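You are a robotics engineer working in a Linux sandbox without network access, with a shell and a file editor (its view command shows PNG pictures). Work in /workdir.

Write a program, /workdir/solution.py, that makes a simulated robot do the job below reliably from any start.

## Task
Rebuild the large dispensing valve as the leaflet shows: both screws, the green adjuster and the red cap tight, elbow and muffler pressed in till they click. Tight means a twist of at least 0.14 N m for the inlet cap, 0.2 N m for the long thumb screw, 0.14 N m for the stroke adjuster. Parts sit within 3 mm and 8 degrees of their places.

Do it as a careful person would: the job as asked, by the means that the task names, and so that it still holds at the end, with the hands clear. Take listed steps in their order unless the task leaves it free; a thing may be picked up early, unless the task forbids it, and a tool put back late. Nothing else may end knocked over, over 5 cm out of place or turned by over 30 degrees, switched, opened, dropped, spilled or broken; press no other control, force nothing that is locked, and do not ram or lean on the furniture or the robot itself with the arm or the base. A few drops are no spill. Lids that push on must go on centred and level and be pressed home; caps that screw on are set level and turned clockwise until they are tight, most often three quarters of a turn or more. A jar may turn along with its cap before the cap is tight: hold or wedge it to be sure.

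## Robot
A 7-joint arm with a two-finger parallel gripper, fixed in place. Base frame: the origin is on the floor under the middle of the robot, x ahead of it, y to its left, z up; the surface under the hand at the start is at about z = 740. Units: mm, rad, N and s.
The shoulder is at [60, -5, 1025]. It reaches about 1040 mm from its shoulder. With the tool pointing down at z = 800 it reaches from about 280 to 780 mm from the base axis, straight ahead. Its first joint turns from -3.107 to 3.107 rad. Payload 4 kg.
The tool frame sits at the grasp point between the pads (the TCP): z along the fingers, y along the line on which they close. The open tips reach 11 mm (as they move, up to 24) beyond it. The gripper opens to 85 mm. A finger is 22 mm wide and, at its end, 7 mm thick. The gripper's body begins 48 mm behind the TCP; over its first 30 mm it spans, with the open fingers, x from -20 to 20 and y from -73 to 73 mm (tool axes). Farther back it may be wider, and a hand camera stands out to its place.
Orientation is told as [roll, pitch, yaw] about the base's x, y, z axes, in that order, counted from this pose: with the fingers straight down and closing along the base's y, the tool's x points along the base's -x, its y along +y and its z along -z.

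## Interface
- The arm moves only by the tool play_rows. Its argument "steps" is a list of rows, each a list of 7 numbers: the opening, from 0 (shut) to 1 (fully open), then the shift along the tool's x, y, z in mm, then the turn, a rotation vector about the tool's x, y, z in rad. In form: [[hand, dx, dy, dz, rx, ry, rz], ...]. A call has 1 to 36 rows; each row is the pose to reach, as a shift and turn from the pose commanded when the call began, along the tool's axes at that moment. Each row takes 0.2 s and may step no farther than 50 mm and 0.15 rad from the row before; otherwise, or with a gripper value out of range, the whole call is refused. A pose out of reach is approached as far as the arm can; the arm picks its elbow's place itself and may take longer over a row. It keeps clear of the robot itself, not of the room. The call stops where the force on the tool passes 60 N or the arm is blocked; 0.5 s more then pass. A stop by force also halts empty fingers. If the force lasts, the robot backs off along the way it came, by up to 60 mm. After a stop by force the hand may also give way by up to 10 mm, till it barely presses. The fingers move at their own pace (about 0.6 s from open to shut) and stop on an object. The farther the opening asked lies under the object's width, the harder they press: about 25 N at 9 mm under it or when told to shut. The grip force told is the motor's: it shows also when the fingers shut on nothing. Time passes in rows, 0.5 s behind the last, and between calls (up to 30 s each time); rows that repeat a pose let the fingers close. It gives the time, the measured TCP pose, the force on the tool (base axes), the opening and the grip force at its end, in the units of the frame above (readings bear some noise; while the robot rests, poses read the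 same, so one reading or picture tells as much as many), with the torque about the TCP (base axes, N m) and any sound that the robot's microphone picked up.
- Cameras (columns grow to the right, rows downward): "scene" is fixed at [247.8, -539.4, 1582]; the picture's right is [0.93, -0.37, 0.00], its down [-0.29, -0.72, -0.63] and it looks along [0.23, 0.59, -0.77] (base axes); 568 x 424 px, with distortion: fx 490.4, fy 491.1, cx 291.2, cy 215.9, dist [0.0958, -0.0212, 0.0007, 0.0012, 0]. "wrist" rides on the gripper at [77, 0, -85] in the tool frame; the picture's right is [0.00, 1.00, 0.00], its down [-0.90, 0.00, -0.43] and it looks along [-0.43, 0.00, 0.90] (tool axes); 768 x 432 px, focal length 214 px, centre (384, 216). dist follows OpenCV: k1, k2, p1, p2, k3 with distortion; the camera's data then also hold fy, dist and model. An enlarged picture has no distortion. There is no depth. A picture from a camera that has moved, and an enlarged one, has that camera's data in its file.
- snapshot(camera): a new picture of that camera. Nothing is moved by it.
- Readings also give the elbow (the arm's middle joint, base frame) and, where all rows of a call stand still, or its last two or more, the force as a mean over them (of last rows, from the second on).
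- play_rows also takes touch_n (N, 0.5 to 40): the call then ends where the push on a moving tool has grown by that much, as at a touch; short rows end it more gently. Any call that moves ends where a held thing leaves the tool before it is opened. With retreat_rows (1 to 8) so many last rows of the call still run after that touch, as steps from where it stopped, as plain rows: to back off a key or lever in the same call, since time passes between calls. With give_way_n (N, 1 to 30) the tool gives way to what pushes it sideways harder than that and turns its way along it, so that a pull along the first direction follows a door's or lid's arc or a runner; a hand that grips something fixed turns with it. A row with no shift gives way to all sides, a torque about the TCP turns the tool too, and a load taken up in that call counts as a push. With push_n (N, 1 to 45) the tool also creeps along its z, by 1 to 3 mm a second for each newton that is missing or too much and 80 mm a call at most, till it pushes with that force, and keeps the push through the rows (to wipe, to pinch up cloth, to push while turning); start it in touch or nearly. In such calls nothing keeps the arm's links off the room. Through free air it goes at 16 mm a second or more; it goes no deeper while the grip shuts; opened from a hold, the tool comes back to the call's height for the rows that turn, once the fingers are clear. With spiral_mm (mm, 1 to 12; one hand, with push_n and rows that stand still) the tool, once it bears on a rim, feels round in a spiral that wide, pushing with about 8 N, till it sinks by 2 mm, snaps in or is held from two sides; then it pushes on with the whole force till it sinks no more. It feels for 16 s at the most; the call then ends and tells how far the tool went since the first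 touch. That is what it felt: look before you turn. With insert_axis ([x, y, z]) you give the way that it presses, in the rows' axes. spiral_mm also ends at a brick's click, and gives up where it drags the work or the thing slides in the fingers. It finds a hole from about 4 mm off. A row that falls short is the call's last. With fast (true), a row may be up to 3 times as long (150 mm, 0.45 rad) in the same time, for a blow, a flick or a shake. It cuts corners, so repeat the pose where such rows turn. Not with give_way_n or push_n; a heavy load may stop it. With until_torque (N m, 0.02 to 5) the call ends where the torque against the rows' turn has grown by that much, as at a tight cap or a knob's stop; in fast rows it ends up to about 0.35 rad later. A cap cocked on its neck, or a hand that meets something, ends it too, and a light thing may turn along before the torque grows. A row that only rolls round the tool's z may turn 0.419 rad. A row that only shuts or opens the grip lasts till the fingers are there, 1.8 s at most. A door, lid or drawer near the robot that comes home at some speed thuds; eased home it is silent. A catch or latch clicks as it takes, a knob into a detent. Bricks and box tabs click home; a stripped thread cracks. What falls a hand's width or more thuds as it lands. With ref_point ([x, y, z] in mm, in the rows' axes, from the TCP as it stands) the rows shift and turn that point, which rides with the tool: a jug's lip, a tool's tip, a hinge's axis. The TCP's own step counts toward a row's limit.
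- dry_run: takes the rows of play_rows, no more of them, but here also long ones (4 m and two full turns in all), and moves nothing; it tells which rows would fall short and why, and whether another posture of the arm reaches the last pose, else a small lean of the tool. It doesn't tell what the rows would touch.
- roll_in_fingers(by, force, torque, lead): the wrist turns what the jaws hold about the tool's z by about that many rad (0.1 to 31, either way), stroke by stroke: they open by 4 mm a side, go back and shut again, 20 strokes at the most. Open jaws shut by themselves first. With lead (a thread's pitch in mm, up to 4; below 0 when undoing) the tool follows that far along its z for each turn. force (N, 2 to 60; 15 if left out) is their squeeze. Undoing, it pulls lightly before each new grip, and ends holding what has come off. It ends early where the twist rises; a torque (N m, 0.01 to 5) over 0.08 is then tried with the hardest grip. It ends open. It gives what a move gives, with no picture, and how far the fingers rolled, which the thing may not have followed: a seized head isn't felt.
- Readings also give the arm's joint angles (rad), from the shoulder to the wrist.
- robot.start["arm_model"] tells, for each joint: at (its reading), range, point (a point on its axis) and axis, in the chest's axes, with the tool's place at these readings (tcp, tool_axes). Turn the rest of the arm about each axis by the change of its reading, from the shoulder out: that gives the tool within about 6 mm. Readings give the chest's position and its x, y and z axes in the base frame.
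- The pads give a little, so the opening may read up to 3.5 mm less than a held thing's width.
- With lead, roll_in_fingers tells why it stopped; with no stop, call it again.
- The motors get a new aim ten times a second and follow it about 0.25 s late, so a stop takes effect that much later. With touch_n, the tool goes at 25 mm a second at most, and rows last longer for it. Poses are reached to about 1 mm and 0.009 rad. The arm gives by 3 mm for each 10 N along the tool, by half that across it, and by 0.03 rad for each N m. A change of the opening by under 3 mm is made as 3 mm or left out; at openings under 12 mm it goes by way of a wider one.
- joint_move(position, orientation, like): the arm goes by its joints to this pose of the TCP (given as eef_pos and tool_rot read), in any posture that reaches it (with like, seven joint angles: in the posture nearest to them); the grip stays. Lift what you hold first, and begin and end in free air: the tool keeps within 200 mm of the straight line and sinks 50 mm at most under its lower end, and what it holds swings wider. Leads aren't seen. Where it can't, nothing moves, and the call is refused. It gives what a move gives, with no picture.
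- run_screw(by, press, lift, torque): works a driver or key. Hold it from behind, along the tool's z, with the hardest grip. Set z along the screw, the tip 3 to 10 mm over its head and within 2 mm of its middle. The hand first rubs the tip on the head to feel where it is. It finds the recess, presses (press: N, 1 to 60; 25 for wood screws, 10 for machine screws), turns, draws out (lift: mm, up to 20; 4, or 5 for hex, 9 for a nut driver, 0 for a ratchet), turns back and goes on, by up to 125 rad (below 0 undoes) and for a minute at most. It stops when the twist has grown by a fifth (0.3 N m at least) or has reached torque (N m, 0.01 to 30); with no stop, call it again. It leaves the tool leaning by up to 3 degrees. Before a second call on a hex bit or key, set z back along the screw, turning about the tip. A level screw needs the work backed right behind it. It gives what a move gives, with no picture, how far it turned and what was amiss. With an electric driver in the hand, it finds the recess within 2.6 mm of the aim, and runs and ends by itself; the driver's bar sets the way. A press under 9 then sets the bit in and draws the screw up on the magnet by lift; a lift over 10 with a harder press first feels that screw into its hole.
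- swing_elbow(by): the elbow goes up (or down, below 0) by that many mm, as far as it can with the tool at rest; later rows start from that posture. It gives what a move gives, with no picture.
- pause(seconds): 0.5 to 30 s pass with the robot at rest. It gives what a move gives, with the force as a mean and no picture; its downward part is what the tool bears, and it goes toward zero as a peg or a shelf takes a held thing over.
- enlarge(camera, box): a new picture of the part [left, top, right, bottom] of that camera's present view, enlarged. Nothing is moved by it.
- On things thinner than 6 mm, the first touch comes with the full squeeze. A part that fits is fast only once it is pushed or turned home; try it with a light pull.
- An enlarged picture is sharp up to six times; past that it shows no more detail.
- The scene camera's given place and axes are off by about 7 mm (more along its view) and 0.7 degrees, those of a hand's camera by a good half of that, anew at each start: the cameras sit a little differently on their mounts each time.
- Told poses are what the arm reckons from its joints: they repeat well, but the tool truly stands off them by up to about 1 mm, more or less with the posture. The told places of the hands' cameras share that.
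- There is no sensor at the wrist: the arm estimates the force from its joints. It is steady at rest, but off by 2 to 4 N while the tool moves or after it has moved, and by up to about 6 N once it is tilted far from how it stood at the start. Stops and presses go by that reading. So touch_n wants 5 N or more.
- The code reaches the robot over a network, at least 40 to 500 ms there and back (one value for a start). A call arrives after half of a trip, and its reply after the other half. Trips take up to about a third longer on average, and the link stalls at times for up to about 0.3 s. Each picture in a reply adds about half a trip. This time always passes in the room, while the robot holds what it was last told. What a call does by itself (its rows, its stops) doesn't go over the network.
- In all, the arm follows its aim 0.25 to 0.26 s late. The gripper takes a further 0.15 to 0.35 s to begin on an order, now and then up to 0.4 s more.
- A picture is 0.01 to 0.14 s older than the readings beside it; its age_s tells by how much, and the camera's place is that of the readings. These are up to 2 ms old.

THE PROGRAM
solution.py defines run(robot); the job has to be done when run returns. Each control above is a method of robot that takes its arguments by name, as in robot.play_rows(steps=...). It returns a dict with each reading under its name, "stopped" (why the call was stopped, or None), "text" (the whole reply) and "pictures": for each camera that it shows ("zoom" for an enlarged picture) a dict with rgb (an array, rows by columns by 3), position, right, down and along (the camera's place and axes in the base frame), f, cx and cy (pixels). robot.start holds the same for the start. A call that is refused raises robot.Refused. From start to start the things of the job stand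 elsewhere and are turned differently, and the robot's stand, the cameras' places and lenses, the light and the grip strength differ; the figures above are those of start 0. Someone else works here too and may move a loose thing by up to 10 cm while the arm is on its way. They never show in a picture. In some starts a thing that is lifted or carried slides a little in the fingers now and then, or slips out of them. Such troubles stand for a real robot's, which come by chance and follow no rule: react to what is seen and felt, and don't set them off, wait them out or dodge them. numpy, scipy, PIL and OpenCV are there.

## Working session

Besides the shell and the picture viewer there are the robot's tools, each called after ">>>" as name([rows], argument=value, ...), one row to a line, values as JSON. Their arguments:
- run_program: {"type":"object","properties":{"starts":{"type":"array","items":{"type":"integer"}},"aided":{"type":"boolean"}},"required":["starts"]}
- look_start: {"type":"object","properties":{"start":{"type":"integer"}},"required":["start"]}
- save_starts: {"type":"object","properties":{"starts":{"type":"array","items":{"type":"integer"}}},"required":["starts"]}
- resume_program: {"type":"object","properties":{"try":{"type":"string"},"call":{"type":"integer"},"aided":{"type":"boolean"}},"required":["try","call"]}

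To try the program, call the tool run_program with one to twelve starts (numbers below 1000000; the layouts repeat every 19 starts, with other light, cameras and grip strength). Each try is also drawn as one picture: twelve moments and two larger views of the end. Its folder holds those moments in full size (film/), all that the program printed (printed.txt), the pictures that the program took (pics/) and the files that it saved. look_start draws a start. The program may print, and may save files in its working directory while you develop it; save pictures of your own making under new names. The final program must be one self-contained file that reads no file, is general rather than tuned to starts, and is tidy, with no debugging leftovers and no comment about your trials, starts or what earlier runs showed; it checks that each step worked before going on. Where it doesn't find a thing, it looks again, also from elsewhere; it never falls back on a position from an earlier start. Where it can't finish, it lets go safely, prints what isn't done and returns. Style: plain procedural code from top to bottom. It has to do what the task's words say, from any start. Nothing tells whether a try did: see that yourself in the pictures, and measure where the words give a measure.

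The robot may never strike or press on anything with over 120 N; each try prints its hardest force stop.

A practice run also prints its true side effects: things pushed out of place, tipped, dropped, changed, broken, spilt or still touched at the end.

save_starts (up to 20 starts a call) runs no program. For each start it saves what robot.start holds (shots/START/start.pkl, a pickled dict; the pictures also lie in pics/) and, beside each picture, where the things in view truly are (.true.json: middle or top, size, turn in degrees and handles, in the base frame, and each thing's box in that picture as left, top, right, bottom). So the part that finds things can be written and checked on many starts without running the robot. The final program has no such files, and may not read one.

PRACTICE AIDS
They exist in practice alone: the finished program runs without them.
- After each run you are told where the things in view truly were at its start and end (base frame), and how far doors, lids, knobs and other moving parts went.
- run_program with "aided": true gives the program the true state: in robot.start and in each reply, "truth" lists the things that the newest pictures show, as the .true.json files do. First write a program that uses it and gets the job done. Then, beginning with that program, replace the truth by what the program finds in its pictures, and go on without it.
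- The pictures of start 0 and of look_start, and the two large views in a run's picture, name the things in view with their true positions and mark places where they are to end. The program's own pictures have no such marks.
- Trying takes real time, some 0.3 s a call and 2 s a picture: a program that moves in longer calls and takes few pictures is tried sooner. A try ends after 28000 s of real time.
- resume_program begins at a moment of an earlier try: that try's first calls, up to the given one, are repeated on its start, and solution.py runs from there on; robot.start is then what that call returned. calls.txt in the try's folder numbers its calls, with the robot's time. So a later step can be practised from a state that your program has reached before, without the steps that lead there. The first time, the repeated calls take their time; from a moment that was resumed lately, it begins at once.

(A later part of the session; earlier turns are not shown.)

```bash
cd /workdir && cat src/h_plan.py src/i_handle.py
```

```text
# ---------------------------------------------------------------- planning grasps

X, Y = np.eye(3)[:2]


def hold_at(width, height, x=0.0, across=None, squeeze=10.0, aside=0.0):
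    """Where the pads take a part, along which axis they close (None: any way across z), and how far off their middle."""
    return SimpleNamespace(width=width, point=np.array([x, 0, height]), across=across, squeeze=squeeze, aside=aside)


# A part goes into its socket by its first hold; the others serve to get it out of a tight spot.
HOLDS = {
    "strainer": [hold_at(14.3, 25), hold_at(14.2, 12)], "cap": [hold_at(28, 19)], "seat": [hold_at(21, 16)],
    "lantern ring": [hold_at(21, 13.5)], "packing": [hold_at(21, 10)], "buffer ring": [hold_at(28, 11, squeeze=3)],
    "spring": [hold_at(19.7, 20)], "cup": [hold_at(25.2, 9)],
    "plate": [hold_at(44, 9, x, Y) for x in (0, -28, 28)] + [hold_at(84, 7, across=X)],
    "cylinder": [hold_at(44, 30, x, Y) for x in (0, -26, 26)] + [hold_at(44, 42, across=Y), hold_at(84, 38, across=X)],
    "cover": [hold_at(44, 12, x, Y) for x in (-18, 15, 30)] + [hold_at(44, 8, -55, Y)],
    "piston": [hold_at(14, 84.5), hold_at(29.2, 62.5), hold_at(5.9, 42)],
    "screw": [hold_at(24.8, 112.5), hold_at(5.9, 78)], "adjuster": [hold_at(28.2, 45), hold_at(14.1, 22)],
    "elbow": [hold_at(25.4, 28, 6.2, X), hold_at(13, 11, across=X), hold_at(37, 18.5, across=UP)],
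    "muffler": [hold_at(17.1, 35), hold_at(17.7, 15), *(hold_at(47, 23.5, across=UP, aside=by) for by in (0, 6, -6))],
}
SEATED_TURNS = {"plate": (0, PI), "cylinder": (0, PI), "cover": (0,), "elbow": (0,)}
LONG_PARTS = ("piston", "screw", "adjuster", "elbow", "muffler")
TILTS = (0, 0.2, -0.2, 0.35, -0.35, 0.5, -0.5, 0.65, -0.65, 0.8, -0.8, 0.92, -0.92)
PAD_DEPTH = 6.0


def home_of(name):
    """A thing's pose once the valve is finished."""
    return home_of(SOCKETS[name].host) @ SOCKETS[name].pose if name in SOCKETS else state.things[name].pose


def foreseen(name):
    """The obstacles that there will be when a part's turn comes."""
    before = list(SOCKETS)[:list(SOCKETS).index(name)]
    return np.vstack([obstacles(name, *before)]
                     + [apply(home_of(other), MODELS[kind_of(other)].hull[::2]) for other in before])


def around(points, place):
    return points[np.linalg.norm(points[:, :2] - place[:2], axis=1) < 400]


def failures(tool):
    """How often the hand has failed at about this pose."""
    return sum(distance < 20 and angle < 0.4 for distance, angle in (apart(tool, other) for other in state.failed))


def tips_height(tool, width):
    return lowest(fingers(width).solids, tool)


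def grasp_at(thing, hold, yaw, tilt):
    """The tool's pose that takes a thing at a hold, or as near over it as the table allows."""
    tool = tool_pose((0, 0, 0), yaw, tilt)
    tool[:3, 3] = apply(thing.pose, hold.point) + apply(tool, [hold.aside, 0, PAD_DEPTH - tip_reach(hold.width)])
    return raised(tool, max(0.0, TABLE + 2 - tips_height(tool, hold.width)))


def closing_yaws(thing, hold):
    """The yaws at which the fingers can close on a hold."""
    if hold.across is None and abs(thing.pose[2, 2]) > 0.9:
        return PI / 2 + np.arange(20) * PI / 10
    across = np.cross(thing.pose[:3, 2], UP) if hold.across is None else thing.pose[:3, :3] @ hold.across
    return heading(across) + np.array([-PI / 2, PI / 2]) if abs(across[2]) < 0.3 else []


def open_width(hold, tool, points):
    """The widest handy opening for a grasp, and the room that it leaves."""
    for spare in (24, 16, 10, 7):
        width = min(hold.width + spare, FULLY_OPEN)
        room = min(hand_room(raised(tool, rise), width, points) for rise in (0, 25, 55))
        if room > min(5, spare / 4):
            break
    return width, room


def grasps(thing, holds, points):
    """The ways to take a thing, each with a cost for leaning and for lack of room, the cheapest first."""
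    points, own, found = around(points, thing.pose[:3, 3]), hull_of(thing), []
    for rank, hold in enumerate(holds):
        yaws = closing_yaws(thing, hold)
        for yaw in yaws:
            for tilt in TILTS:
                tool = grasp_at(thing, hold, yaw, tilt)
                if reachable(tool) and reachable(raised(tool, 55)) and hand_room(tool, hold.width + 2, own) > 0:
                    opening, room = open_width(hold, tool, points)
                    if room > 1:
                        cost = abs(tilt) + 3 / room + 2 / (opening - hold.width) + 0.08 * abs(roll_of(tool) - PI) + 0.2 * rank
                        found.append(SimpleNamespace(hold=hold, tool=tool, opening=opening, cost=cost + failures(tool),
                                                     grip=np.linalg.inv(tool) @ thing.pose))
                        if len(yaws) > 2 and thing.pose[2, 2] > 0:
                            break
    return sorted(found, key=lambda grasp: grasp.cost)


def release_pose(hold, grip, goal, mouth):
    """The tool's pose that brings a held thing to its goal, or as near as the fingers may come to the mouth."""
    tool = goal @ np.linalg.inv(grip)
    return raised(tool, max(0.0, mouth + 2.5 - tips_height(tool, hold.width)))


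def plan_insertion(kind, options, place, points, turns):
    """The cheapest pair of a grasp and a pose of the hand that puts a thing into a socket, or None."""
    host, plans = home_of(place.host), []
    goal, points = host @ place.pose, around(points, host[:3, 3])
    for grasp in options:
        tool = goal @ np.linalg.inv(grasp.grip)
        if abs(tilt_of(tool)) > (1.0 if kind in LONG_PARTS else 0.05) or abs(tool[2, 1]) > 0.1:
            continue
        for turn in turns or PI / 2 + np.arange(8) * PI / 4 - yaw_of(tool):
            spot = turned_about(goal, goal[:3, 3], turn)
            low = release_pose(grasp.hold, grasp.grip, spot, host[2, 3] + place.mouth)
            high = raised(spot, place.rise) @ np.linalg.inv(grasp.grip)
            if reachable(low) and reachable(high):
                cost = grasp.cost + 1.2 * abs(tilt_of(low)) + 0.2 * abs(wrap(yaw_of(low) - PI / 2)) + failures(low)
                plans.append(SimpleNamespace(grasp=grasp, cost=cost, low=low, high=high, place=place,
                                             spot=np.linalg.inv(host) @ spot))
    for plan in sorted(plans, key=lambda plan: plan.cost):
        if min(hand_room(tool, plan.grasp.hold.width + 8, points) for tool in (plan.low, plan.high)) > 1.5:
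            return plan
    return None


def plan_next(thing, place, points):
    """A plan that takes a thing into its socket or, failing that, stands a lying elbow in a rack."""
    options = grasps(thing, HOLDS[thing.kind][:1], points)
    plan = plan_insertion(thing.kind, options, place, points, SEATED_TURNS.get(thing.kind))
    if plan is None and thing.kind == "elbow" and thing.pose[2, 2] < 0.9:
        stands = [socket("tall rack", x, 31, 44) for x in (-62, 0, 62)] + [socket("low rack", 0, 6, 19)]
        plans = [plan_insertion("elbow", options, stand, points, None) for stand in stands if stand.host in state.things]
        plans = [plan for plan in plans if plan and reachable(tool_pose(plan.high[:3, 3] + 60 * UP, PI))]
        plan = min(plans, key=lambda plan: plan.cost, default=None)
    return plan


def free_spots(points, near):
    """Some roomy places on the table that are easy to reach, the best first."""
    grid = state.table_top
    radius = np.linalg.norm(grid - SHOULDER[:2], axis=1)
    room = np.minimum(spatial.cKDTree(points[:, :2]).query(grid)[0], 110)
    worth = room - 0.15 * np.abs(radius - 480) - 0.03 * np.linalg.norm(grid - near[:2], axis=1)
    spots = []
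    for index in np.argsort(-worth):
        if all(np.linalg.norm(grid[index] - spot) > 60 for spot in spots) and len(spots) < 6:
            spots.append(grid[index])
    return spots


def set_downs(thing, grasp, spot):
    """The ways to rest a thing on a spot from a grasp, each with a cost that favours standing it up."""
    rests = RESTS[thing.kind]
    if grasp.hold.across is None:
        rests = [rest @ pose_of(axes=spin(UP * (side * PI / 2 - heading(grasp.grip[1, :3]))))
                 for rest in rests for side in (-1, 1)]
    for rest in rests:
        across = (rest @ np.linalg.inv(grasp.grip))[:3, 1]
        for roll in np.arange(1, 8) * PI / 4:
            goal = pose_of(np.r_[spot, TABLE], spin((bearing(spot) + roll + PI / 2 - heading(across)) * UP)) @ rest
            low = goal @ np.linalg.inv(grasp.grip)
            if abs(across[2]) < 0.3 and abs(tilt_of(low)) < 0.95 and rest[2, 2] > thing.pose[2, 2] - 0.3 and reachable(low):
                yield SimpleNamespace(grasp=grasp, low=low, goal=goal, place=None,
                                      cost=grasp.cost - 3 * rest[2, 2] + abs(tilt_of(low)) + 0.1 * abs(roll - PI))


def plan_rest(name, points):
    """A plan that sets a part down elsewhere on the table, or another way up, so that it can go on from there."""
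    thing, later = state.things[name], foreseen(name)
    options = grasps(thing, HOLDS[thing.kind], points)
    for spot in free_spots(np.vstack([points, later]), thing.pose[:3, 3]):
        tried = []
        for plan in sorted((plan for grasp in options for plan in set_downs(thing, grasp, spot)), key=lambda plan: plan.cost):
            if (not any(apart(plan.goal, goal)[1] < 0.2 for goal in tried)
                    and hand_room(plan.low, plan.grasp.hold.width + 8, points) > 5):
                tried.append(plan.goal)
                if room_round(thing.model.solids, plan.goal, points) > 10 and (
                        thing.pose[2, 2] < -0.9 or plan_next(new_thing(thing.kind, plan.goal), SOCKETS[name], later)):
                    return plan
    return None


def plan_for(name, points):
    return plan_next(state.things[name], SOCKETS[name], points) or plan_rest(name, points)


def plan_close(name):
    """A plan for a tight spot, which counts on the clutter being mapped a little wider than it is."""
    away = unit((state.clutter - middle_of(state.things[name])) * [1, 1, 0])
    return plan_for(name, np.vstack([state.clutter + 6 * away, obstacles(name)[len(state.clutter):]]))


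# ---------------------------------------------------------------- picking up and setting down

def refit(view, thing):
    """Fits a resting thing to a close picture, near where it is thought to be; tells whether it is there."""
    covers = covers_round(view, thing)
    pose = fit_resting(view, thing, 12, 0.12, covers)
    edges, colours = likeness(view, thing.model, pose, covers)
    shot(view, "refit " + thing.kind, (thing.model, pose))
    note("refit", thing.kind, "e", edges, "c", colours, "moved", pose[:3, 3] - thing.pose[:3, 3])
    true_note(view, thing, pose)
    if edges * math.sqrt(colours) < 0.17:
        return False
    thing.pose = pose
    return True


def still_held():
    """Whether the fingers still hold their load; a lost load is thought to lie under the hand."""
    if state.held and not -4.5 < state.reply["gripper_width"] - state.hold.width < 3:
        note("LOST", state.held, state.reply["gripper_width"], state.reply["stopped"], state.reply.get("heard"))
        thing, state.held = state.things[state.held], None
        thing.pose = pose_of(np.r_[tool_now()[:2, 3] - middle_of(thing)[:2], 0]) @ thing.pose
        set_opening(state.reply["gripper_width"] + 10)
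    return state.held is not None


def descend(tool, snug):
    """Lowers the open fingers round a thing; where they fit snugly they feel for it to both sides."""
    for offset in (0, 0.9, -0.9, 1.8, -1.8) if snug else (0,):
        goal = tool @ pose_of(offset * Y)
        if offset:
            glide(raised(state.aim, 5))
            glide(raised(goal, state.aim[2, 3] - goal[2, 3]))
        if glide(goal, 2.5 if snug else 5, touch_n=8 if snug else 12) or tool_now()[2, 3] < goal[2, 3] + 2:
            return True
        note("STOPPED on the way down", state.reply["stopped"], tool_now()[:3, 3] - goal[:3, 3], force_now())
    return False


def way_out(thing):
    """The level shift that takes a held thing from under any clutter before it is lifted."""
    others = around(obstacles(state.held), thing.pose[:3, 3])

    def room_above(shift):
        return min(room_round(thing.model.solids, pose_of(shift + rise * UP) @ thing.pose, state.clutter) for rise in (15, 30))

    def room_along(shift):
        return min(min(room_round(thing.model.solids, step @ thing.pose, others),
                       hand_room(step @ state.aim, state.hold.width, others))
                   for step in (pose_of(share * shift) for share in (0.3, 0.6, 1)))

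    if room_above(0 * UP) > 8:
        return 0 * UP
    return max([0 * UP, *circle(35, 0, 12)[0]], key=lambda shift: room_above(shift) + 4 * min(room_along(shift), 6))


def pick(name, grasp):
    """Looks at a thing from over it, takes it and lifts it; tells whether it is in the hand."""
    thing, hold = state.things[name], grasp.hold
    state.opening = grasp.opening
    depth = hull_of(thing)[:, 2].max() - tips_height(grasp.tool, hold.width)
    hover = within_reach(raised(grasp.tool, depth + 35))
    if not travel(hover) or not refit(look(hull_of(thing), 18), thing):
        return False
    yaw = min(closing_yaws(thing, hold), key=lambda yaw: abs(wrap(yaw - yaw_of(grasp.tool))))
    tool = grasp_at(thing, hold, yaw, tilt_of(grasp.tool))
    play(straight(state.aim, raised(tool, depth + 10), 15))
    if not descend(tool, grasp.opening - hold.width < 5):
        glide(hover)
        return False
    set_opening(hold.width - hold.squeeze)
    note("closed", name, state.reply["gripper_width"] - hold.width, "off", tool_now()[:3, 3] - tool[:3, 3], force_now())
    state.held, state.hold, state.grip = name, hold, np.linalg.inv(tool_now()) @ thing.pose
    state.grip[:3, 3] -= apply(state.grip, hold.point)[1] * Y
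    if still_held():
        shift = way_out(thing)
        if shift.any():
            note("WAY OUT", name, shift)
            glide(pose_of(shift + 2 * UP) @ state.aim, 5, touch_n=12)
        glide(raised(state.aim, 55 if thing.kind == "screw" else 30), 15)
        note("lifted", force_now())
    return still_held()


def let_go(pose):
    """Opens the fingers and lifts them off a thing that is left at a pose."""
    thing = state.things[state.held]
    thing.pose, state.held = pose, None
    set_opening(state.hold.width + 8)
    glide(raised(state.aim, max(10.0, hull_of(thing)[:, 2].max() + 15 - tips_height(state.aim, 0))), 15)


def measure_grip(view):
    """Fits the held thing to a picture, both as it was taken and as it would hang after a slide."""
    thing, tool = state.things[state.held], view.tool
    taken = tool @ state.grip
    frame = pose_of(apply(taken, state.hold.point), tool[:3, :3])
    steady = refine([view], thing.model, taken, (0.6, 0.3, 0.4, 0.004, 0.01, 0.004), frame, (8, 6, 4, 3, 2), view.covers)[0]
    swung = [moved_by(taken, np.array([0, 0, 0, 0, angle, 0]), frame) for angle in np.linspace(-0.3, 0.3, 13)]
    slid = search(view, thing.model, swung, 9, view.covers, np.array([UP, 0.1 * tool[:3, 1]]))[0]
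    slid = refine([view], thing.model, slid, (0.2, 0.3, 1, 0.004, 0.05, 0.004), frame, (8, 6, 4, 3, 2), view.covers)[0]
    fits = [likeness(view, thing.model, pose, view.covers)[0] for pose in (steady, slid)]
    change = lambda pose: np.r_[unapply(frame, apply(pose, state.hold.point)), Rotation.from_matrix(tool[:3, :3].T @ pose[:3, :3] @ taken[:3, :3].T @ tool[:3, :3]).as_rotvec()[1]]
    note("grip", thing.kind, np.array(fits), change(steady), change(slid), "SLID" * bool(fits[1] > 1.5 * fits[0]))
    true_note(view, thing, taken)
    state.grip = np.linalg.inv(tool) @ (slid if fits[1] > 1.5 * fits[0] else steady)


def feel_for_hole(goal):
    """Feels for the hole whose rim stops the held thing: in a spiral, or by pecks where its foot may have swung."""
    if state.hold.point[2] < 32:
        rows = [[state.opening / FULLY_OPEN, 0, 0, 0, 0, 0, 0]] * 3
        state.reply = state.robot.play_rows(steps=rows, push_n=10, spiral_mm=4, insert_axis=(-state.aim[2, :3]).tolist())
        state.aim = tool_now()
        note("SPIRAL", state.reply["stopped"], state.reply["text"].split("chest axes")[1][50:])
        return
    stop = raised(goal, state.aim[2, 3] - goal[2, 3])
    beyond = max(-8.0, goal[2, 3] - stop[2, 3])
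    for forward, sideways in ((3, 0), (-3, 0), (0, 2), (0, -2), (6.5, 0), (-6.5, 0), (10, 0), (-10, 0)):
        aside = pose_of(forward * np.cross(stop[:3, 1], UP) + sideways * stop[:3, 1]) @ stop
        glide(raised(state.aim, stop[2, 3] + 5 - state.aim[2, 3]))
        glide(raised(aside, 5), 3, touch_n=10)
        glide(raised(aside, beyond), 1.5, touch_n=7)
        note("PECK", forward, sideways, tool_now()[:3, 3] - stop[:3, 3], force_now())
        if not still_held():
            return
        if tool_now()[2, 3] < stop[2, 3] + beyond / 2:
            glide(raised(stop, beyond), 1.5, touch_n=15)
            glide(goal, 2.5, touch_n=10)
            return


def lower(goal, slack=0.0):
    """Lowers the held thing into a hole till the hand is at a pose, or within the slack; tells whether it got there."""
    glide(goal, 2.5, touch_n=10)
    note("lowered", state.held, "short", tool_now()[2, 3] - goal[2, 3] - slack, "off", tool_now()[:2, 3] - goal[:2, 3], force_now(), state.reply.get("heard"))
    if still_held() and tool_now()[2, 3] > goal[2, 3] + slack + 2:
        feel_for_hole(goal)
        note("FELT short", tool_now()[2, 3] - goal[2, 3] - slack, "off", tool_now()[:2, 3] - goal[:2, 3], force_now())
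    return still_held() and tool_now()[2, 3] < goal[2, 3] + slack + 3.5


def set_down(goal):
    """Sets the held thing down at a pose where it can rest, on the table or in a rack."""
    racked = state.things[state.held].kind in LONG_PARTS and goal[2, 2] > 0.9
    travel(raised(goal @ np.linalg.inv(state.grip), 55 if racked else 20))
    if still_held():
        low = release_pose(state.hold, state.grip, raised(goal, -0.5), TABLE - 1)
        if racked:
            lower(low)
        else:
            glide(low, 2.5, touch_n=6)
        note("set down", tool_now()[:3, 3] - low[:3, 3], force_now())
    if still_held():
        let_go(goal)


def insert(plan):
    """Carries the held thing over its socket, aims by a picture of both and lowers it; tells whether it went in."""
    thing, place = state.things[state.held], plan.place
    host = state.things[place.host]

    def over(host_pose):
        return raised(host_pose @ plan.spot, place.rise) @ np.linalg.inv(state.grip)

    for _ in range(2):
        arrived = travel(over(host.pose))
        if not still_held() or not arrived:
            return False
        mouth = apply(host.pose, [place.pose[0, 3], 0, place.mouth])
        view = look(np.vstack([apply(tool_now() @ state.grip, thing.model.hull), mouth + CORNERS * [20, 20, 0]]), 12)
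        measure_grip(view)
        covers = covers_round(view, host) + [(thing.model, view.tool @ state.grip)]
        if host.kind.endswith("rack"):
            host.pose = fit_resting(view, host, 5, 0.01, covers)
        host_pose, match = refine([view], host.model, host.pose, (0.5, 0.5, 0.05, 0.001, 0.001, 0.002), covers=covers)
        shot(view, "insert " + state.held, (thing.model, view.tool @ state.grip), (host.model, host_pose))
        low = release_pose(state.hold, state.grip, host_pose @ plan.spot, host_pose[2, 3] + place.mouth)
        slack = max(0.0, (host_pose @ plan.spot @ np.linalg.inv(state.grip))[2, 3] + place.slack - low[2, 3])
        glide(over(host_pose), 5)
        glide(raised(state.aim, 4 - HOVER), 5)
        note("host", match, host_pose[:3, 3] - host.pose[:3, 3], "aim error", tool_now()[:3, 3] - state.aim[:3, 3])
        if lower(low, slack):
            return True
        if not state.held:
            return False
        glide(raised(state.aim, over(host_pose)[2, 3] - state.aim[2, 3]), 8)
    return False
```

```bash
cd /workdir && cat src/j_job.py src/z_dev.py && cat mk.sh dl.py
```

```text
# ---------------------------------------------------------------- the job

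def height_in_place(name):
    """How far above its expected pose a part is seen in the valve; None where it isn't seen from any side."""
    thing, place = state.things[name], SOCKETS[name]
    host, hull = state.things[place.host], hull_of(thing)
    mouth = apply(host.pose, [place.pose[0, 3], 0, place.mouth])
    sunk = hull[:, 2].max() < mouth[2] + 5
    points = np.vstack([hull[hull[:, 2] > min(mouth[2], hull[:, 2].max() - 1)], mouth + CORNERS * [25, 25, 0]])
    heights = []
    for yaw in (PI / 2, PI, 3 * PI / 2):
        view = look_from(points, yaw, 0.3 if sunk else 0.6, 200, 10)
        host_pose = refine([view], host.model, host.pose, (0.5, 0.5, 0.05, 1e-4, 1e-4, 0.002),
                           covers=covers_round(view, host))[0]
        covers, expected = covers_round(view, thing), host_pose @ np.linalg.inv(host.pose) @ thing.pose
        pose = search(view, thing.model, [raised(expected, rise) for rise in np.arange(-2, 13, 2)], 0.7, covers)[0]
        pose = refine([view], thing.model, pose, (0.3, 0.3, 2, 1e-4, 1e-4, 0.02), covers=covers)[0]
        edges, colours = likeness(view, thing.model, pose, covers)
        shot(view, "check " + name, (thing.model, pose), (host.model, host_pose))
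        note("check", name, "e", edges, "c", colours, "off", pose[:3, 3] - expected[:3, 3], wrap(heading(pose[:3, 0]) - heading(expected[:3, 0])))
        if edges * math.sqrt(colours) > 0.22:
            heights.append(pose[2, 3] - expected[2, 3])
            if heights[-1] < SEATED:
                break
    return min(heights, default=None)


def press(name, force):
    """Presses on a part's top with the shut fingertips; tells whether it was heard to click."""
    thing = state.things[name]
    tool = tool_pose(np.r_[thing.pose[:2, 3], hull_of(thing)[:, 2].max() + tip_reach(0)], PI / 2)
    state.opening = 0.0
    if not travel(raised(tool, 25)):
        return False
    glide(raised(tool, 5))
    glide(raised(tool, -14), 1.2, touch_n=force)
    heard = state.reply.get("heard")
    note("press", name, tool_now()[:3, 3] - tool[:3, 3], force_now(), state.reply["stopped"], heard)
    glide(raised(tool, 30))
    return heard is not None and "snap" in heard


def tighten(name):
    """Takes a standing part from above and turns it in; tells whether it came to its torque twice running."""
    thing, place = state.things[name], SOCKETS[name]
    hold = HOLDS[thing.kind][0]
    tool = grasp_at(thing, hold, 3 * PI / 2, 0.0)
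    state.opening = hold.width + 12
    if not travel(raised(tool, 35)) or not glide(tool, 5, touch_n=12):
        return False
    stops = 0
    for _ in range(7):
        state.reply = state.robot.roll_in_fingers(by=31, force=15, torque=place.torque, lead=place.lead)
        state.aim = tool_now()
        note("roll", name, state.reply["stopped"], state.reply.get("fingers rolled"), state.reply.get("strokes"), state.aim[:3, 3] - tool[:3, 3], state.reply.get("heard"))
        stops = stops + 1 if "torque" in (state.reply["stopped"] or "") else 0
        if stops == 2:
            break
    glide(raised(state.aim, 35))
    return stops == 2


def move_aside(name):
    """Moves a loose part to a roomy spot from which it can go on; tells whether it got there."""
    plan = plan_rest(name, obstacles(name))
    if plan: note("ASIDE", name, plan.grasp.hold.width, yaw_of(plan.grasp.tool), tilt_of(plan.grasp.tool), plan.grasp.opening, plan.low[:3, 3])
    if plan is None or not pick(name, plan.grasp):
        return False
    set_down(plan.goal)
    return True


def neighbours(name):
    """The loose parts close to a part, the nearest first."""
    near = spatial.cKDTree(hull_of(state.things[name]))
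    gaps = {other: near.query(hull_of(thing)[::5])[0].min() for other, thing in state.things.items()
            if other in SOCKETS and other != name and other not in state.done}
    return sorted((other for other in gaps if gaps[other] < 70), key=gaps.get)


def bring(name):
    """Takes a part from the table into its socket, by way of another resting place where the hand needs one."""
    place, state.failed = SOCKETS[name], []
    lost = name not in state.things
    for _ in range(10):
        if lost:
            look_for(name)
        thing, plan = state.things[name], plan_for(name, obstacles(name)) or plan_close(name)
        if plan is None:
            note("NO PLAN", name)
            lost = not any(move_aside(other) for other in neighbours(name))
            continue
        note("plan", name, "pick", plan.grasp.hold.width, yaw_of(plan.grasp.tool), tilt_of(plan.grasp.tool), plan.grasp.opening, "put", plan.place and plan.place.host, plan.low[:3, 3], yaw_of(plan.low), tilt_of(plan.low))
        lost = not pick(name, plan.grasp)
        if lost:
            state.failed.append(plan.grasp.tool)
        elif plan.place is None:
            set_down(plan.goal)
        elif not insert(plan):
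            lost = True
            state.failed.append(plan.low)
            if state.held:
                set_down(thing.pose)
        elif plan.place is not place:
            let_go(state.things[plan.place.host].pose @ plan.spot)
        else:
            let_go(raised(state.things[place.host].pose @ place.pose, place.slack))
            height = 0.0 if name == "seat" else height_in_place(name)
            if height is not None:
                return height
            lost = True
    raise Unfinished(f"the {name} can't be got into its place")


def install(name):
    """Puts a part in, makes it fast where it has a thread or a catch, and checks that it sits in its place."""
    place = SOCKETS[name]
    height = bring(name)
    if height > SEATED:
        press(name, 12)
        height = height_in_place(name)
    if height is None or height > SEATED:
        raise Unfinished(f"the {name} doesn't sit in its place")
    if FAST and place.lead: state.done.append(name); return
    if place.lead and not (tighten(name) or tighten(name)):
        raise Unfinished(f"the {name} doesn't get tight")
    if place.slack and not place.lead and not (press(name, 24) or press(name, 38)):
        raise Unfinished(f"the {name} doesn't click home")
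    if place.slack:
        state.things[name].pose = raised(state.things[name].pose, -place.slack)
        height = height_in_place(name)
        if height is None or height > SEATED:
            raise Unfinished(f"the {name} hasn't gone all the way in")
    state.done.append(name)


def begin(robot):
    picture = robot.start["pictures"]["wrist"]
    state.robot, state.reply = robot, robot.start
    state.aim, state.opening = tool_now(), FULLY_OPEN
    state.camera = state.mount = np.linalg.inv(state.aim) @ told_camera(picture)
    state.focal, state.frame = picture["f"], np.array(picture["rgb"].shape[1::-1], float)
    state.things, state.clutter, state.done, state.failed = {}, np.zeros((0, 3)), [], []
    state.held = state.hold = state.grip = None
    unwind()


def withdraw():
    """Puts back whatever is still in the hand, and takes the hand up and away from the work."""
    if state.held:
        set_down(state.things[state.held].pose)
    travel(HOME)


def run(robot):
    begin(robot) if RESUME is None else resume(robot)
    try:
        for shift in (0, 1, -1):
            if "valve" not in state.things:
                take_stock(shift)
        if "valve" not in state.things:
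            raise Unfinished("the valve can't be found")
        hemmed_in = [name for name in SOCKETS if name in state.things and name not in state.done and not plan_for(name, foreseen(name))]
        note("hemmed in", hemmed_in)
        for name in SOCKETS:
            checkpoint()
            if name in state.done: continue
            if name == STOP: break
            hemmed_in = [other for other in hemmed_in if other != name and other in state.things and not move_aside(other)]
            install(name)
    except (Unfinished, robot.Refused) as reason:
        print(f"Stopped: {reason}. Not done: {', '.join(name for name in SOCKETS if name not in state.done)}.")
    withdraw()
    summary()


# ---- dev only
import pickle, os, time, json
NM = {'carbide seat':'seat','lantern ring':'lantern ring','stem packing':'packing','isolator plate':'plate','air cylinder':'cylinder','buffer ring':'buffer ring','closing spring':'spring','spring cup':'cup','cylinder cover':'cover','inlet strainer':'strainer','needle piston':'piston','inlet cap':'cap','long thumb screw':'screw','stroke adjuster':'adjuster','air elbow':'elbow','exhaust muffler':'muffler'}
def _fmt(a):
    if isinstance(a, np.ndarray):
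        if a.shape == (4, 4):
            return '<%s %s>' % (np.round(a[:3, 3], 2).tolist(), np.round(Rotation.from_matrix(a[:3, :3]).as_rotvec(), 4).tolist())
        return str(np.round(a, 3 if np.abs(a).max(initial=0) < 0.2 else 2).tolist())
    if isinstance(a, (float, np.floating)): return '%.2f' % a
    return str(a)
_log = []
def note(*args):
    line = ' '.join(['[%4.0f]' % state.reply['time_s'], *map(_fmt, args)])
    if any(w in line for w in ('REFUSED', 'LOST', 'SLID', 'SPIRAL', 'STOPPED', 'found again', 'travel cut', 'stock', 'FELT', 'NO PLAN')): _log.append(line[:150])
    with open('log.txt', 'a') as f: f.write(line + '\n')
def summary():
    print('\n'.join(_log[:12])); print('done', len(state.done))
def resume(robot):
    state.robot, state.reply = robot, robot.start
    restore(RESUME)
FAST, STOP, RESUME = True, None, None
_shots = [0]
def shot(view, name, *placed):
    im = view.rgb.copy()
    for (model, pose), col in zip(placed, [(255, 0, 255), (0, 255, 0), (0, 255, 255), (255, 128, 0)] * 9):
        px = seen_edges(view, model, pose, getattr(view, 'covers', ()))[1]
        for u, v in px: cv2.circle(im, (int(round(u * 16)), int(round(v * 16))), 14, col, -1, cv2.LINE_AA, 4)
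    _shots[0] += 1
    tag = 'o%03d_%s' % (_shots[0], name.replace(' ', '_'))
    cv2.imwrite(tag + '.jpg', im[..., ::-1])
    pickle.dump(dict(rgb=view.rgb, pose=view.pose, f=view.f, centre=view.centre, tool=tool_now(), width=state.reply['gripper_width'],
                     placed=[p for _, p in placed], truth=state.reply.get('truth'), things={k: (t.kind, t.pose) for k, t in state.things.items()}, held=state.held, grip=state.grip, wood=getattr(state, 'wood', None)), open(tag + '.pkl', 'wb'))
def checkpoint():
    d = {k: v for k, v in vars(state).items() if k not in ('robot', 'reply', 'things')}
    d['things'] = {k: {a: b for a, b in vars(t).items() if a != 'model'} for k, t in state.things.items()}
    pickle.dump(d, open('ck_%05d.pkl' % round(state.reply['time_s']), 'wb'))
    note('checkpoint', len(state.done))
def restore(path):
    d = pickle.load(open(path, 'rb'))
    vars(state).update(d)
    state.things = {k: SimpleNamespace(model=MODELS[t['kind']], **t) for k, t in d['things'].items()}
def peek(name):
    t = state.things[name]
    view = look(apply(t.pose, t.model.hull), 25)
    shot(view, 'peek ' + name, (t.model, t.pose))
def seed_from_truth():
    for name, (kind, pose) in pickle.load(open('/workdir/seeds.pkl', 'rb'))[SEED].items():
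        state.things[name] = SimpleNamespace(kind=kind, model=MODELS[kind], pose=pose)
SEED = 0
def dump(view, tag):
    pickle.dump(dict(rgb=view.rgb, pose=view.pose, f=view.f, centre=view.centre, tool=view.covers[0][1], width=state.reply['gripper_width'], placed=[]), open('o_' + tag + '.pkl', 'wb'))
def true_note(view, thing, pose):
    mid = apply(pose, (thing.model.hull.min(0) + thing.model.hull.max(0)) / 2)
    near = [t for t in view.truth or [] if NM.get(t['name']) == thing.kind and np.linalg.norm(t['centre'] - mid) < 40]
    for t in near: note('   truth', thing.kind, np.array(t['centre']) - mid, 'tilt', t['tilt'], 'yaw', t['yaw'])
#!/bin/bash
cd /workdir && cat src/[a-j]_*.py src/z_dev.py $@ > solution.py && python3 -c "import solution"
import importlib, sys, glob
from dv import *
exec(open('solution.py').read(),globals())
state.reply={'time_s':0,'gripper_width':85}; state.held=None; state.failed=[]; state.done=[]; note=lambda *a:None
def LV(run,pat):
    f=sorted(glob.glob(f'runs/{run}/o*{pat}*.pkl'))[0]; d=pickle.load(open(f,'rb'))
    return SimpleNamespace(rgb=d['rgb'],pose=d['pose'],f=d['f'],centre=d['centre'],fields={},maps=None,covers=[(fingers(d['width']),d['tool'])],tool=d['tool'],placed=d['placed'])
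def overlay(view,model,pose,im=None,col=(255,0,255),k=1):
    if im is None: im=cv2.resize(view.rgb,None,fx=k,fy=k,interpolation=cv2.INTER_CUBIC)
    _,px,_=seen_edges(view,model,pose)
    for u,v in (px+.5)*k-.5: cv2.circle(im,(int(round(u*16)),int(round(v*16))),12,col,-1,cv2.LINE_AA,4)
    return im
def LD(run,tag,mount=None):
    d=pickle.load(open(f'runs/{run}/o_{tag}.pkl','rb'))
    return SimpleNamespace(rgb=d['rgb'],pose=d['pose'],f=d['f'],centre=d['centre'],fields={},maps=None,covers=[(fingers(d['width']),d['tool'])],tool=d['tool'])
def true_things(s):
    d={}
    for n in (s%19,s%19+19):
      for c in ('scene','wrist'):
        for t in json.load(open(f'shots/{n}/pics/000_{c}.true.json'))['things']:
            if t['name'] in NM:
                k=NM[t['name']]
                if k=='screw':
                    if all(np.linalg.norm(np.array(t['centre'])-x['centre'])>10 for x in d.get(k,[])): d.setdefault(k,[]).append(t)
                else: d[k]=[t]
    return d
```

```bash
cd /workdir && cp -r src src_bak4 && cat t_grip.py t_plan.py t_rooms.py dv.py && ls runs | tail -30 && du -sh runs && df -h . | tail -1
```

```text
import glob,re,sys
for f in sorted(glob.glob('runs/%s_*/log.txt'%sys.argv[1])):
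    L=open(f).read().split('\n')
    for i,l in enumerate(L):
        m=re.match(r'\[ *(\d+)\] grip (.*?) (\[.*?\]) (\[.*?\]) (\[.*?\]) ?(SLID)?',l)
        if m:
            t=re.match(r'.*truth .*? (\[.*?\]) tilt (\S+)',L[i+1])
            fits,st,sl=[eval(x) for x in m.group(3,4,5)]
            tr=eval(t.group(1)) if t else None
            if m.group(6) or (tr and (abs(tr[2])>1.6 or abs(tr[0])>1.3 or abs(tr[1])>1.3 or float(t.group(2))>1)) or len(sys.argv)>2:
                print(f[14:16],m.group(1),m.group(2),fits,[round(x,1) for x in st[:3]],round(st[3],2),[round(x,1) for x in sl[:3]],round(sl[3],2),m.group(6) or '','| true',tr,t and t.group(2))
from t_rooms import *
import time
def desc(plan,kind):
    g=plan.grasp; k=[h is g.hold for h in HOLDS[kind]].index(True)
    return 'h%d t%.2f o%.0f c%.1f'%(k,tilt_of(g.tool),g.opening-g.hold.width,g.cost)
def aside(name,out,at):
    plan=plan_rest(name,obstacles(name))
    if plan: state.things[name].pose=plan.goal; out.append('ASIDE@%s %s(%s)'%(at,name,desc(plan,kind_of(name))))
    return bool(plan)
def whole(verbose=False):
    out=[]; state.done=[]
    hem=[n for n in SOCKETS if not plan_for(n,foreseen(n))]
    for name,place in SOCKETS.items():
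        txt=''
        hem=[o for o in hem if o!=name and not aside(o,out,name)]
        for k in range(5):
            th=state.things[name]
            plan=plan_for(name,obstacles(name))
            if not plan:
                plan=plan_close(name); txt+=' CLOSE'
            if plan is None:
                if any(aside(o,out,name) for o in neighbours(name)): continue
                txt+=' NONE'; break
            d=desc(plan,th.kind)
            if plan.place is None: th.pose=plan.goal; txt+=' rest(%s)'%d
            elif plan.place is not place: th.pose=state.things[plan.place.host].pose@plan.spot; txt+=' rack(%s)'%d
            else:
                if plan.grasp.cost>1.6: txt+=' in(%s,%.2f)'%(d,tilt_of(plan.low))
                break
        th.pose=home_of(name); state.done.append(name)
        if txt: out.append(name+txt)
    return out
if __name__=='__main__':
  for a in sys.argv[1].split(','):
    load_room(int(a)); t0=time.time(); out=whole()
    print(a,'%.0fs'%(time.time()-t0),'; '.join(out),flush=True)
from dl import *
RUNS={}
for r in sorted(glob.glob('runs/02[345]_start*')): RUNS[int(r.split('start')[1])%19]=r
def load_room(L):
    restore(sorted(glob.glob(RUNS[L]+'/ck_*.pkl'))[0]); state.failed=[]; state.held=None
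    if os.path.exists('v/map_%d.pkl'%L): state.clutter,state.table_top=pickle.load(open('v/map_%d.pkl'%L,'rb'))
def draw(L,k=0.62):
    im=np.full((int(800*k),int(1100*k),3),235,np.uint8)
    P=lambda p:np.c_[(550-p[:,1])*k,(1000-p[:,0])*k].astype(int)
    for u,v in P(state.table_top): cv2.circle(im,(u,v),1,(215,215,190),-1)
    c=state.clutter[np.argsort(state.clutter[:,2])]
    for (u,v),z in zip(P(c),c[:,2]): cv2.circle(im,(u,v),1,(int(min(255,(z-740)*4)),120,int(max(0,255-(z-740)*4))),-1)
    for n,t in state.things.items():
        for u,v in P(hull_of(t)[::3]): cv2.circle(im,(u,v),0,(40,40,40),-1)
        u,v=P(middle_of(t)[None])[0]; cv2.putText(im,n[:4],(u+5,v-8),0,.35,(200,0,0),1,cv2.LINE_AA)
    cv2.putText(im,'L%d'%L,(5,20),0,.7,(0,0,0),2); return im
if __name__=='__main__':
    ims={}
    for L in range(19):
        load_room(L); T=true_things(L); bad=[]
        for n,t in state.things.items():
            if t.kind in T:
                h=hull_of(t); mid=apply(t.pose,(t.model.hull.min(0)+t.model.hull.max(0))/2)
                d=min(np.linalg.norm(mid-x['centre']) for x in T[t.kind])
                if d>4: bad.append((n,round(d,1)))
        print(L,RUNS[L][5:],state.things['valve'].pose[:2,3].round(),'muffler',middle_of(state.things['muffler']).round(),bad,len(state.clutter))
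        ims[L]=draw(L)
    sheet([ims[L] for L in range(19)],'v/a.png',4,.55)
import pickle, numpy as np
from PIL import Image
def LP(run,n): return pickle.load(open(f'runs/{run}/{n}.pkl','rb'))
def sheet(ims,out,cols=2,scale=1.0):
    ims=[Image.fromarray(np.ascontiguousarray(i)) if isinstance(i,np.ndarray) else i for i in ims]
    w=int(max(i.width for i in ims)*scale); h=int(max(i.height for i in ims)*scale)
    rows=(len(ims)+cols-1)//cols
    M=Image.new('RGB',(w*cols,h*rows))
    for k,i in enumerate(ims): M.paste(i.resize((int(i.width*scale),int(i.height*scale)),Image.LANCZOS),((k%cols)*w,(k//cols)*h))
    M.save(out)
import cv2, json
SURV={s:f'007_start{s}' for s in (0,1,3,18)}|{s:f'008_start{s}' for s in (2,4,5,9,13,14,15,16)}
def truth(s):
    d={}
    for c in ('scene','wrist'):
        for t in json.load(open(f'shots/{s%19}/pics/000_{c}.true.json'))['things']: d[(t['name'],tuple(t['centre']))]=t
    return list(d.values())
022_start32
022_start33
022_start38
023_start39
023_start40
023_start41
023_start42
023_start43
023_start44
023_start45
024_start34
024_start37
024_start42
024_start46
024_start47
024_start48
024_start49
025_start50
025_start51
025_start52
025_start54
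025_start55
025_start57
026_start58
026_start60
026_start66
026_start71
026_start72
026_start73
026_start75
4.5G	runs
/dev/vda        252G  6.0G   76G   8% /
```

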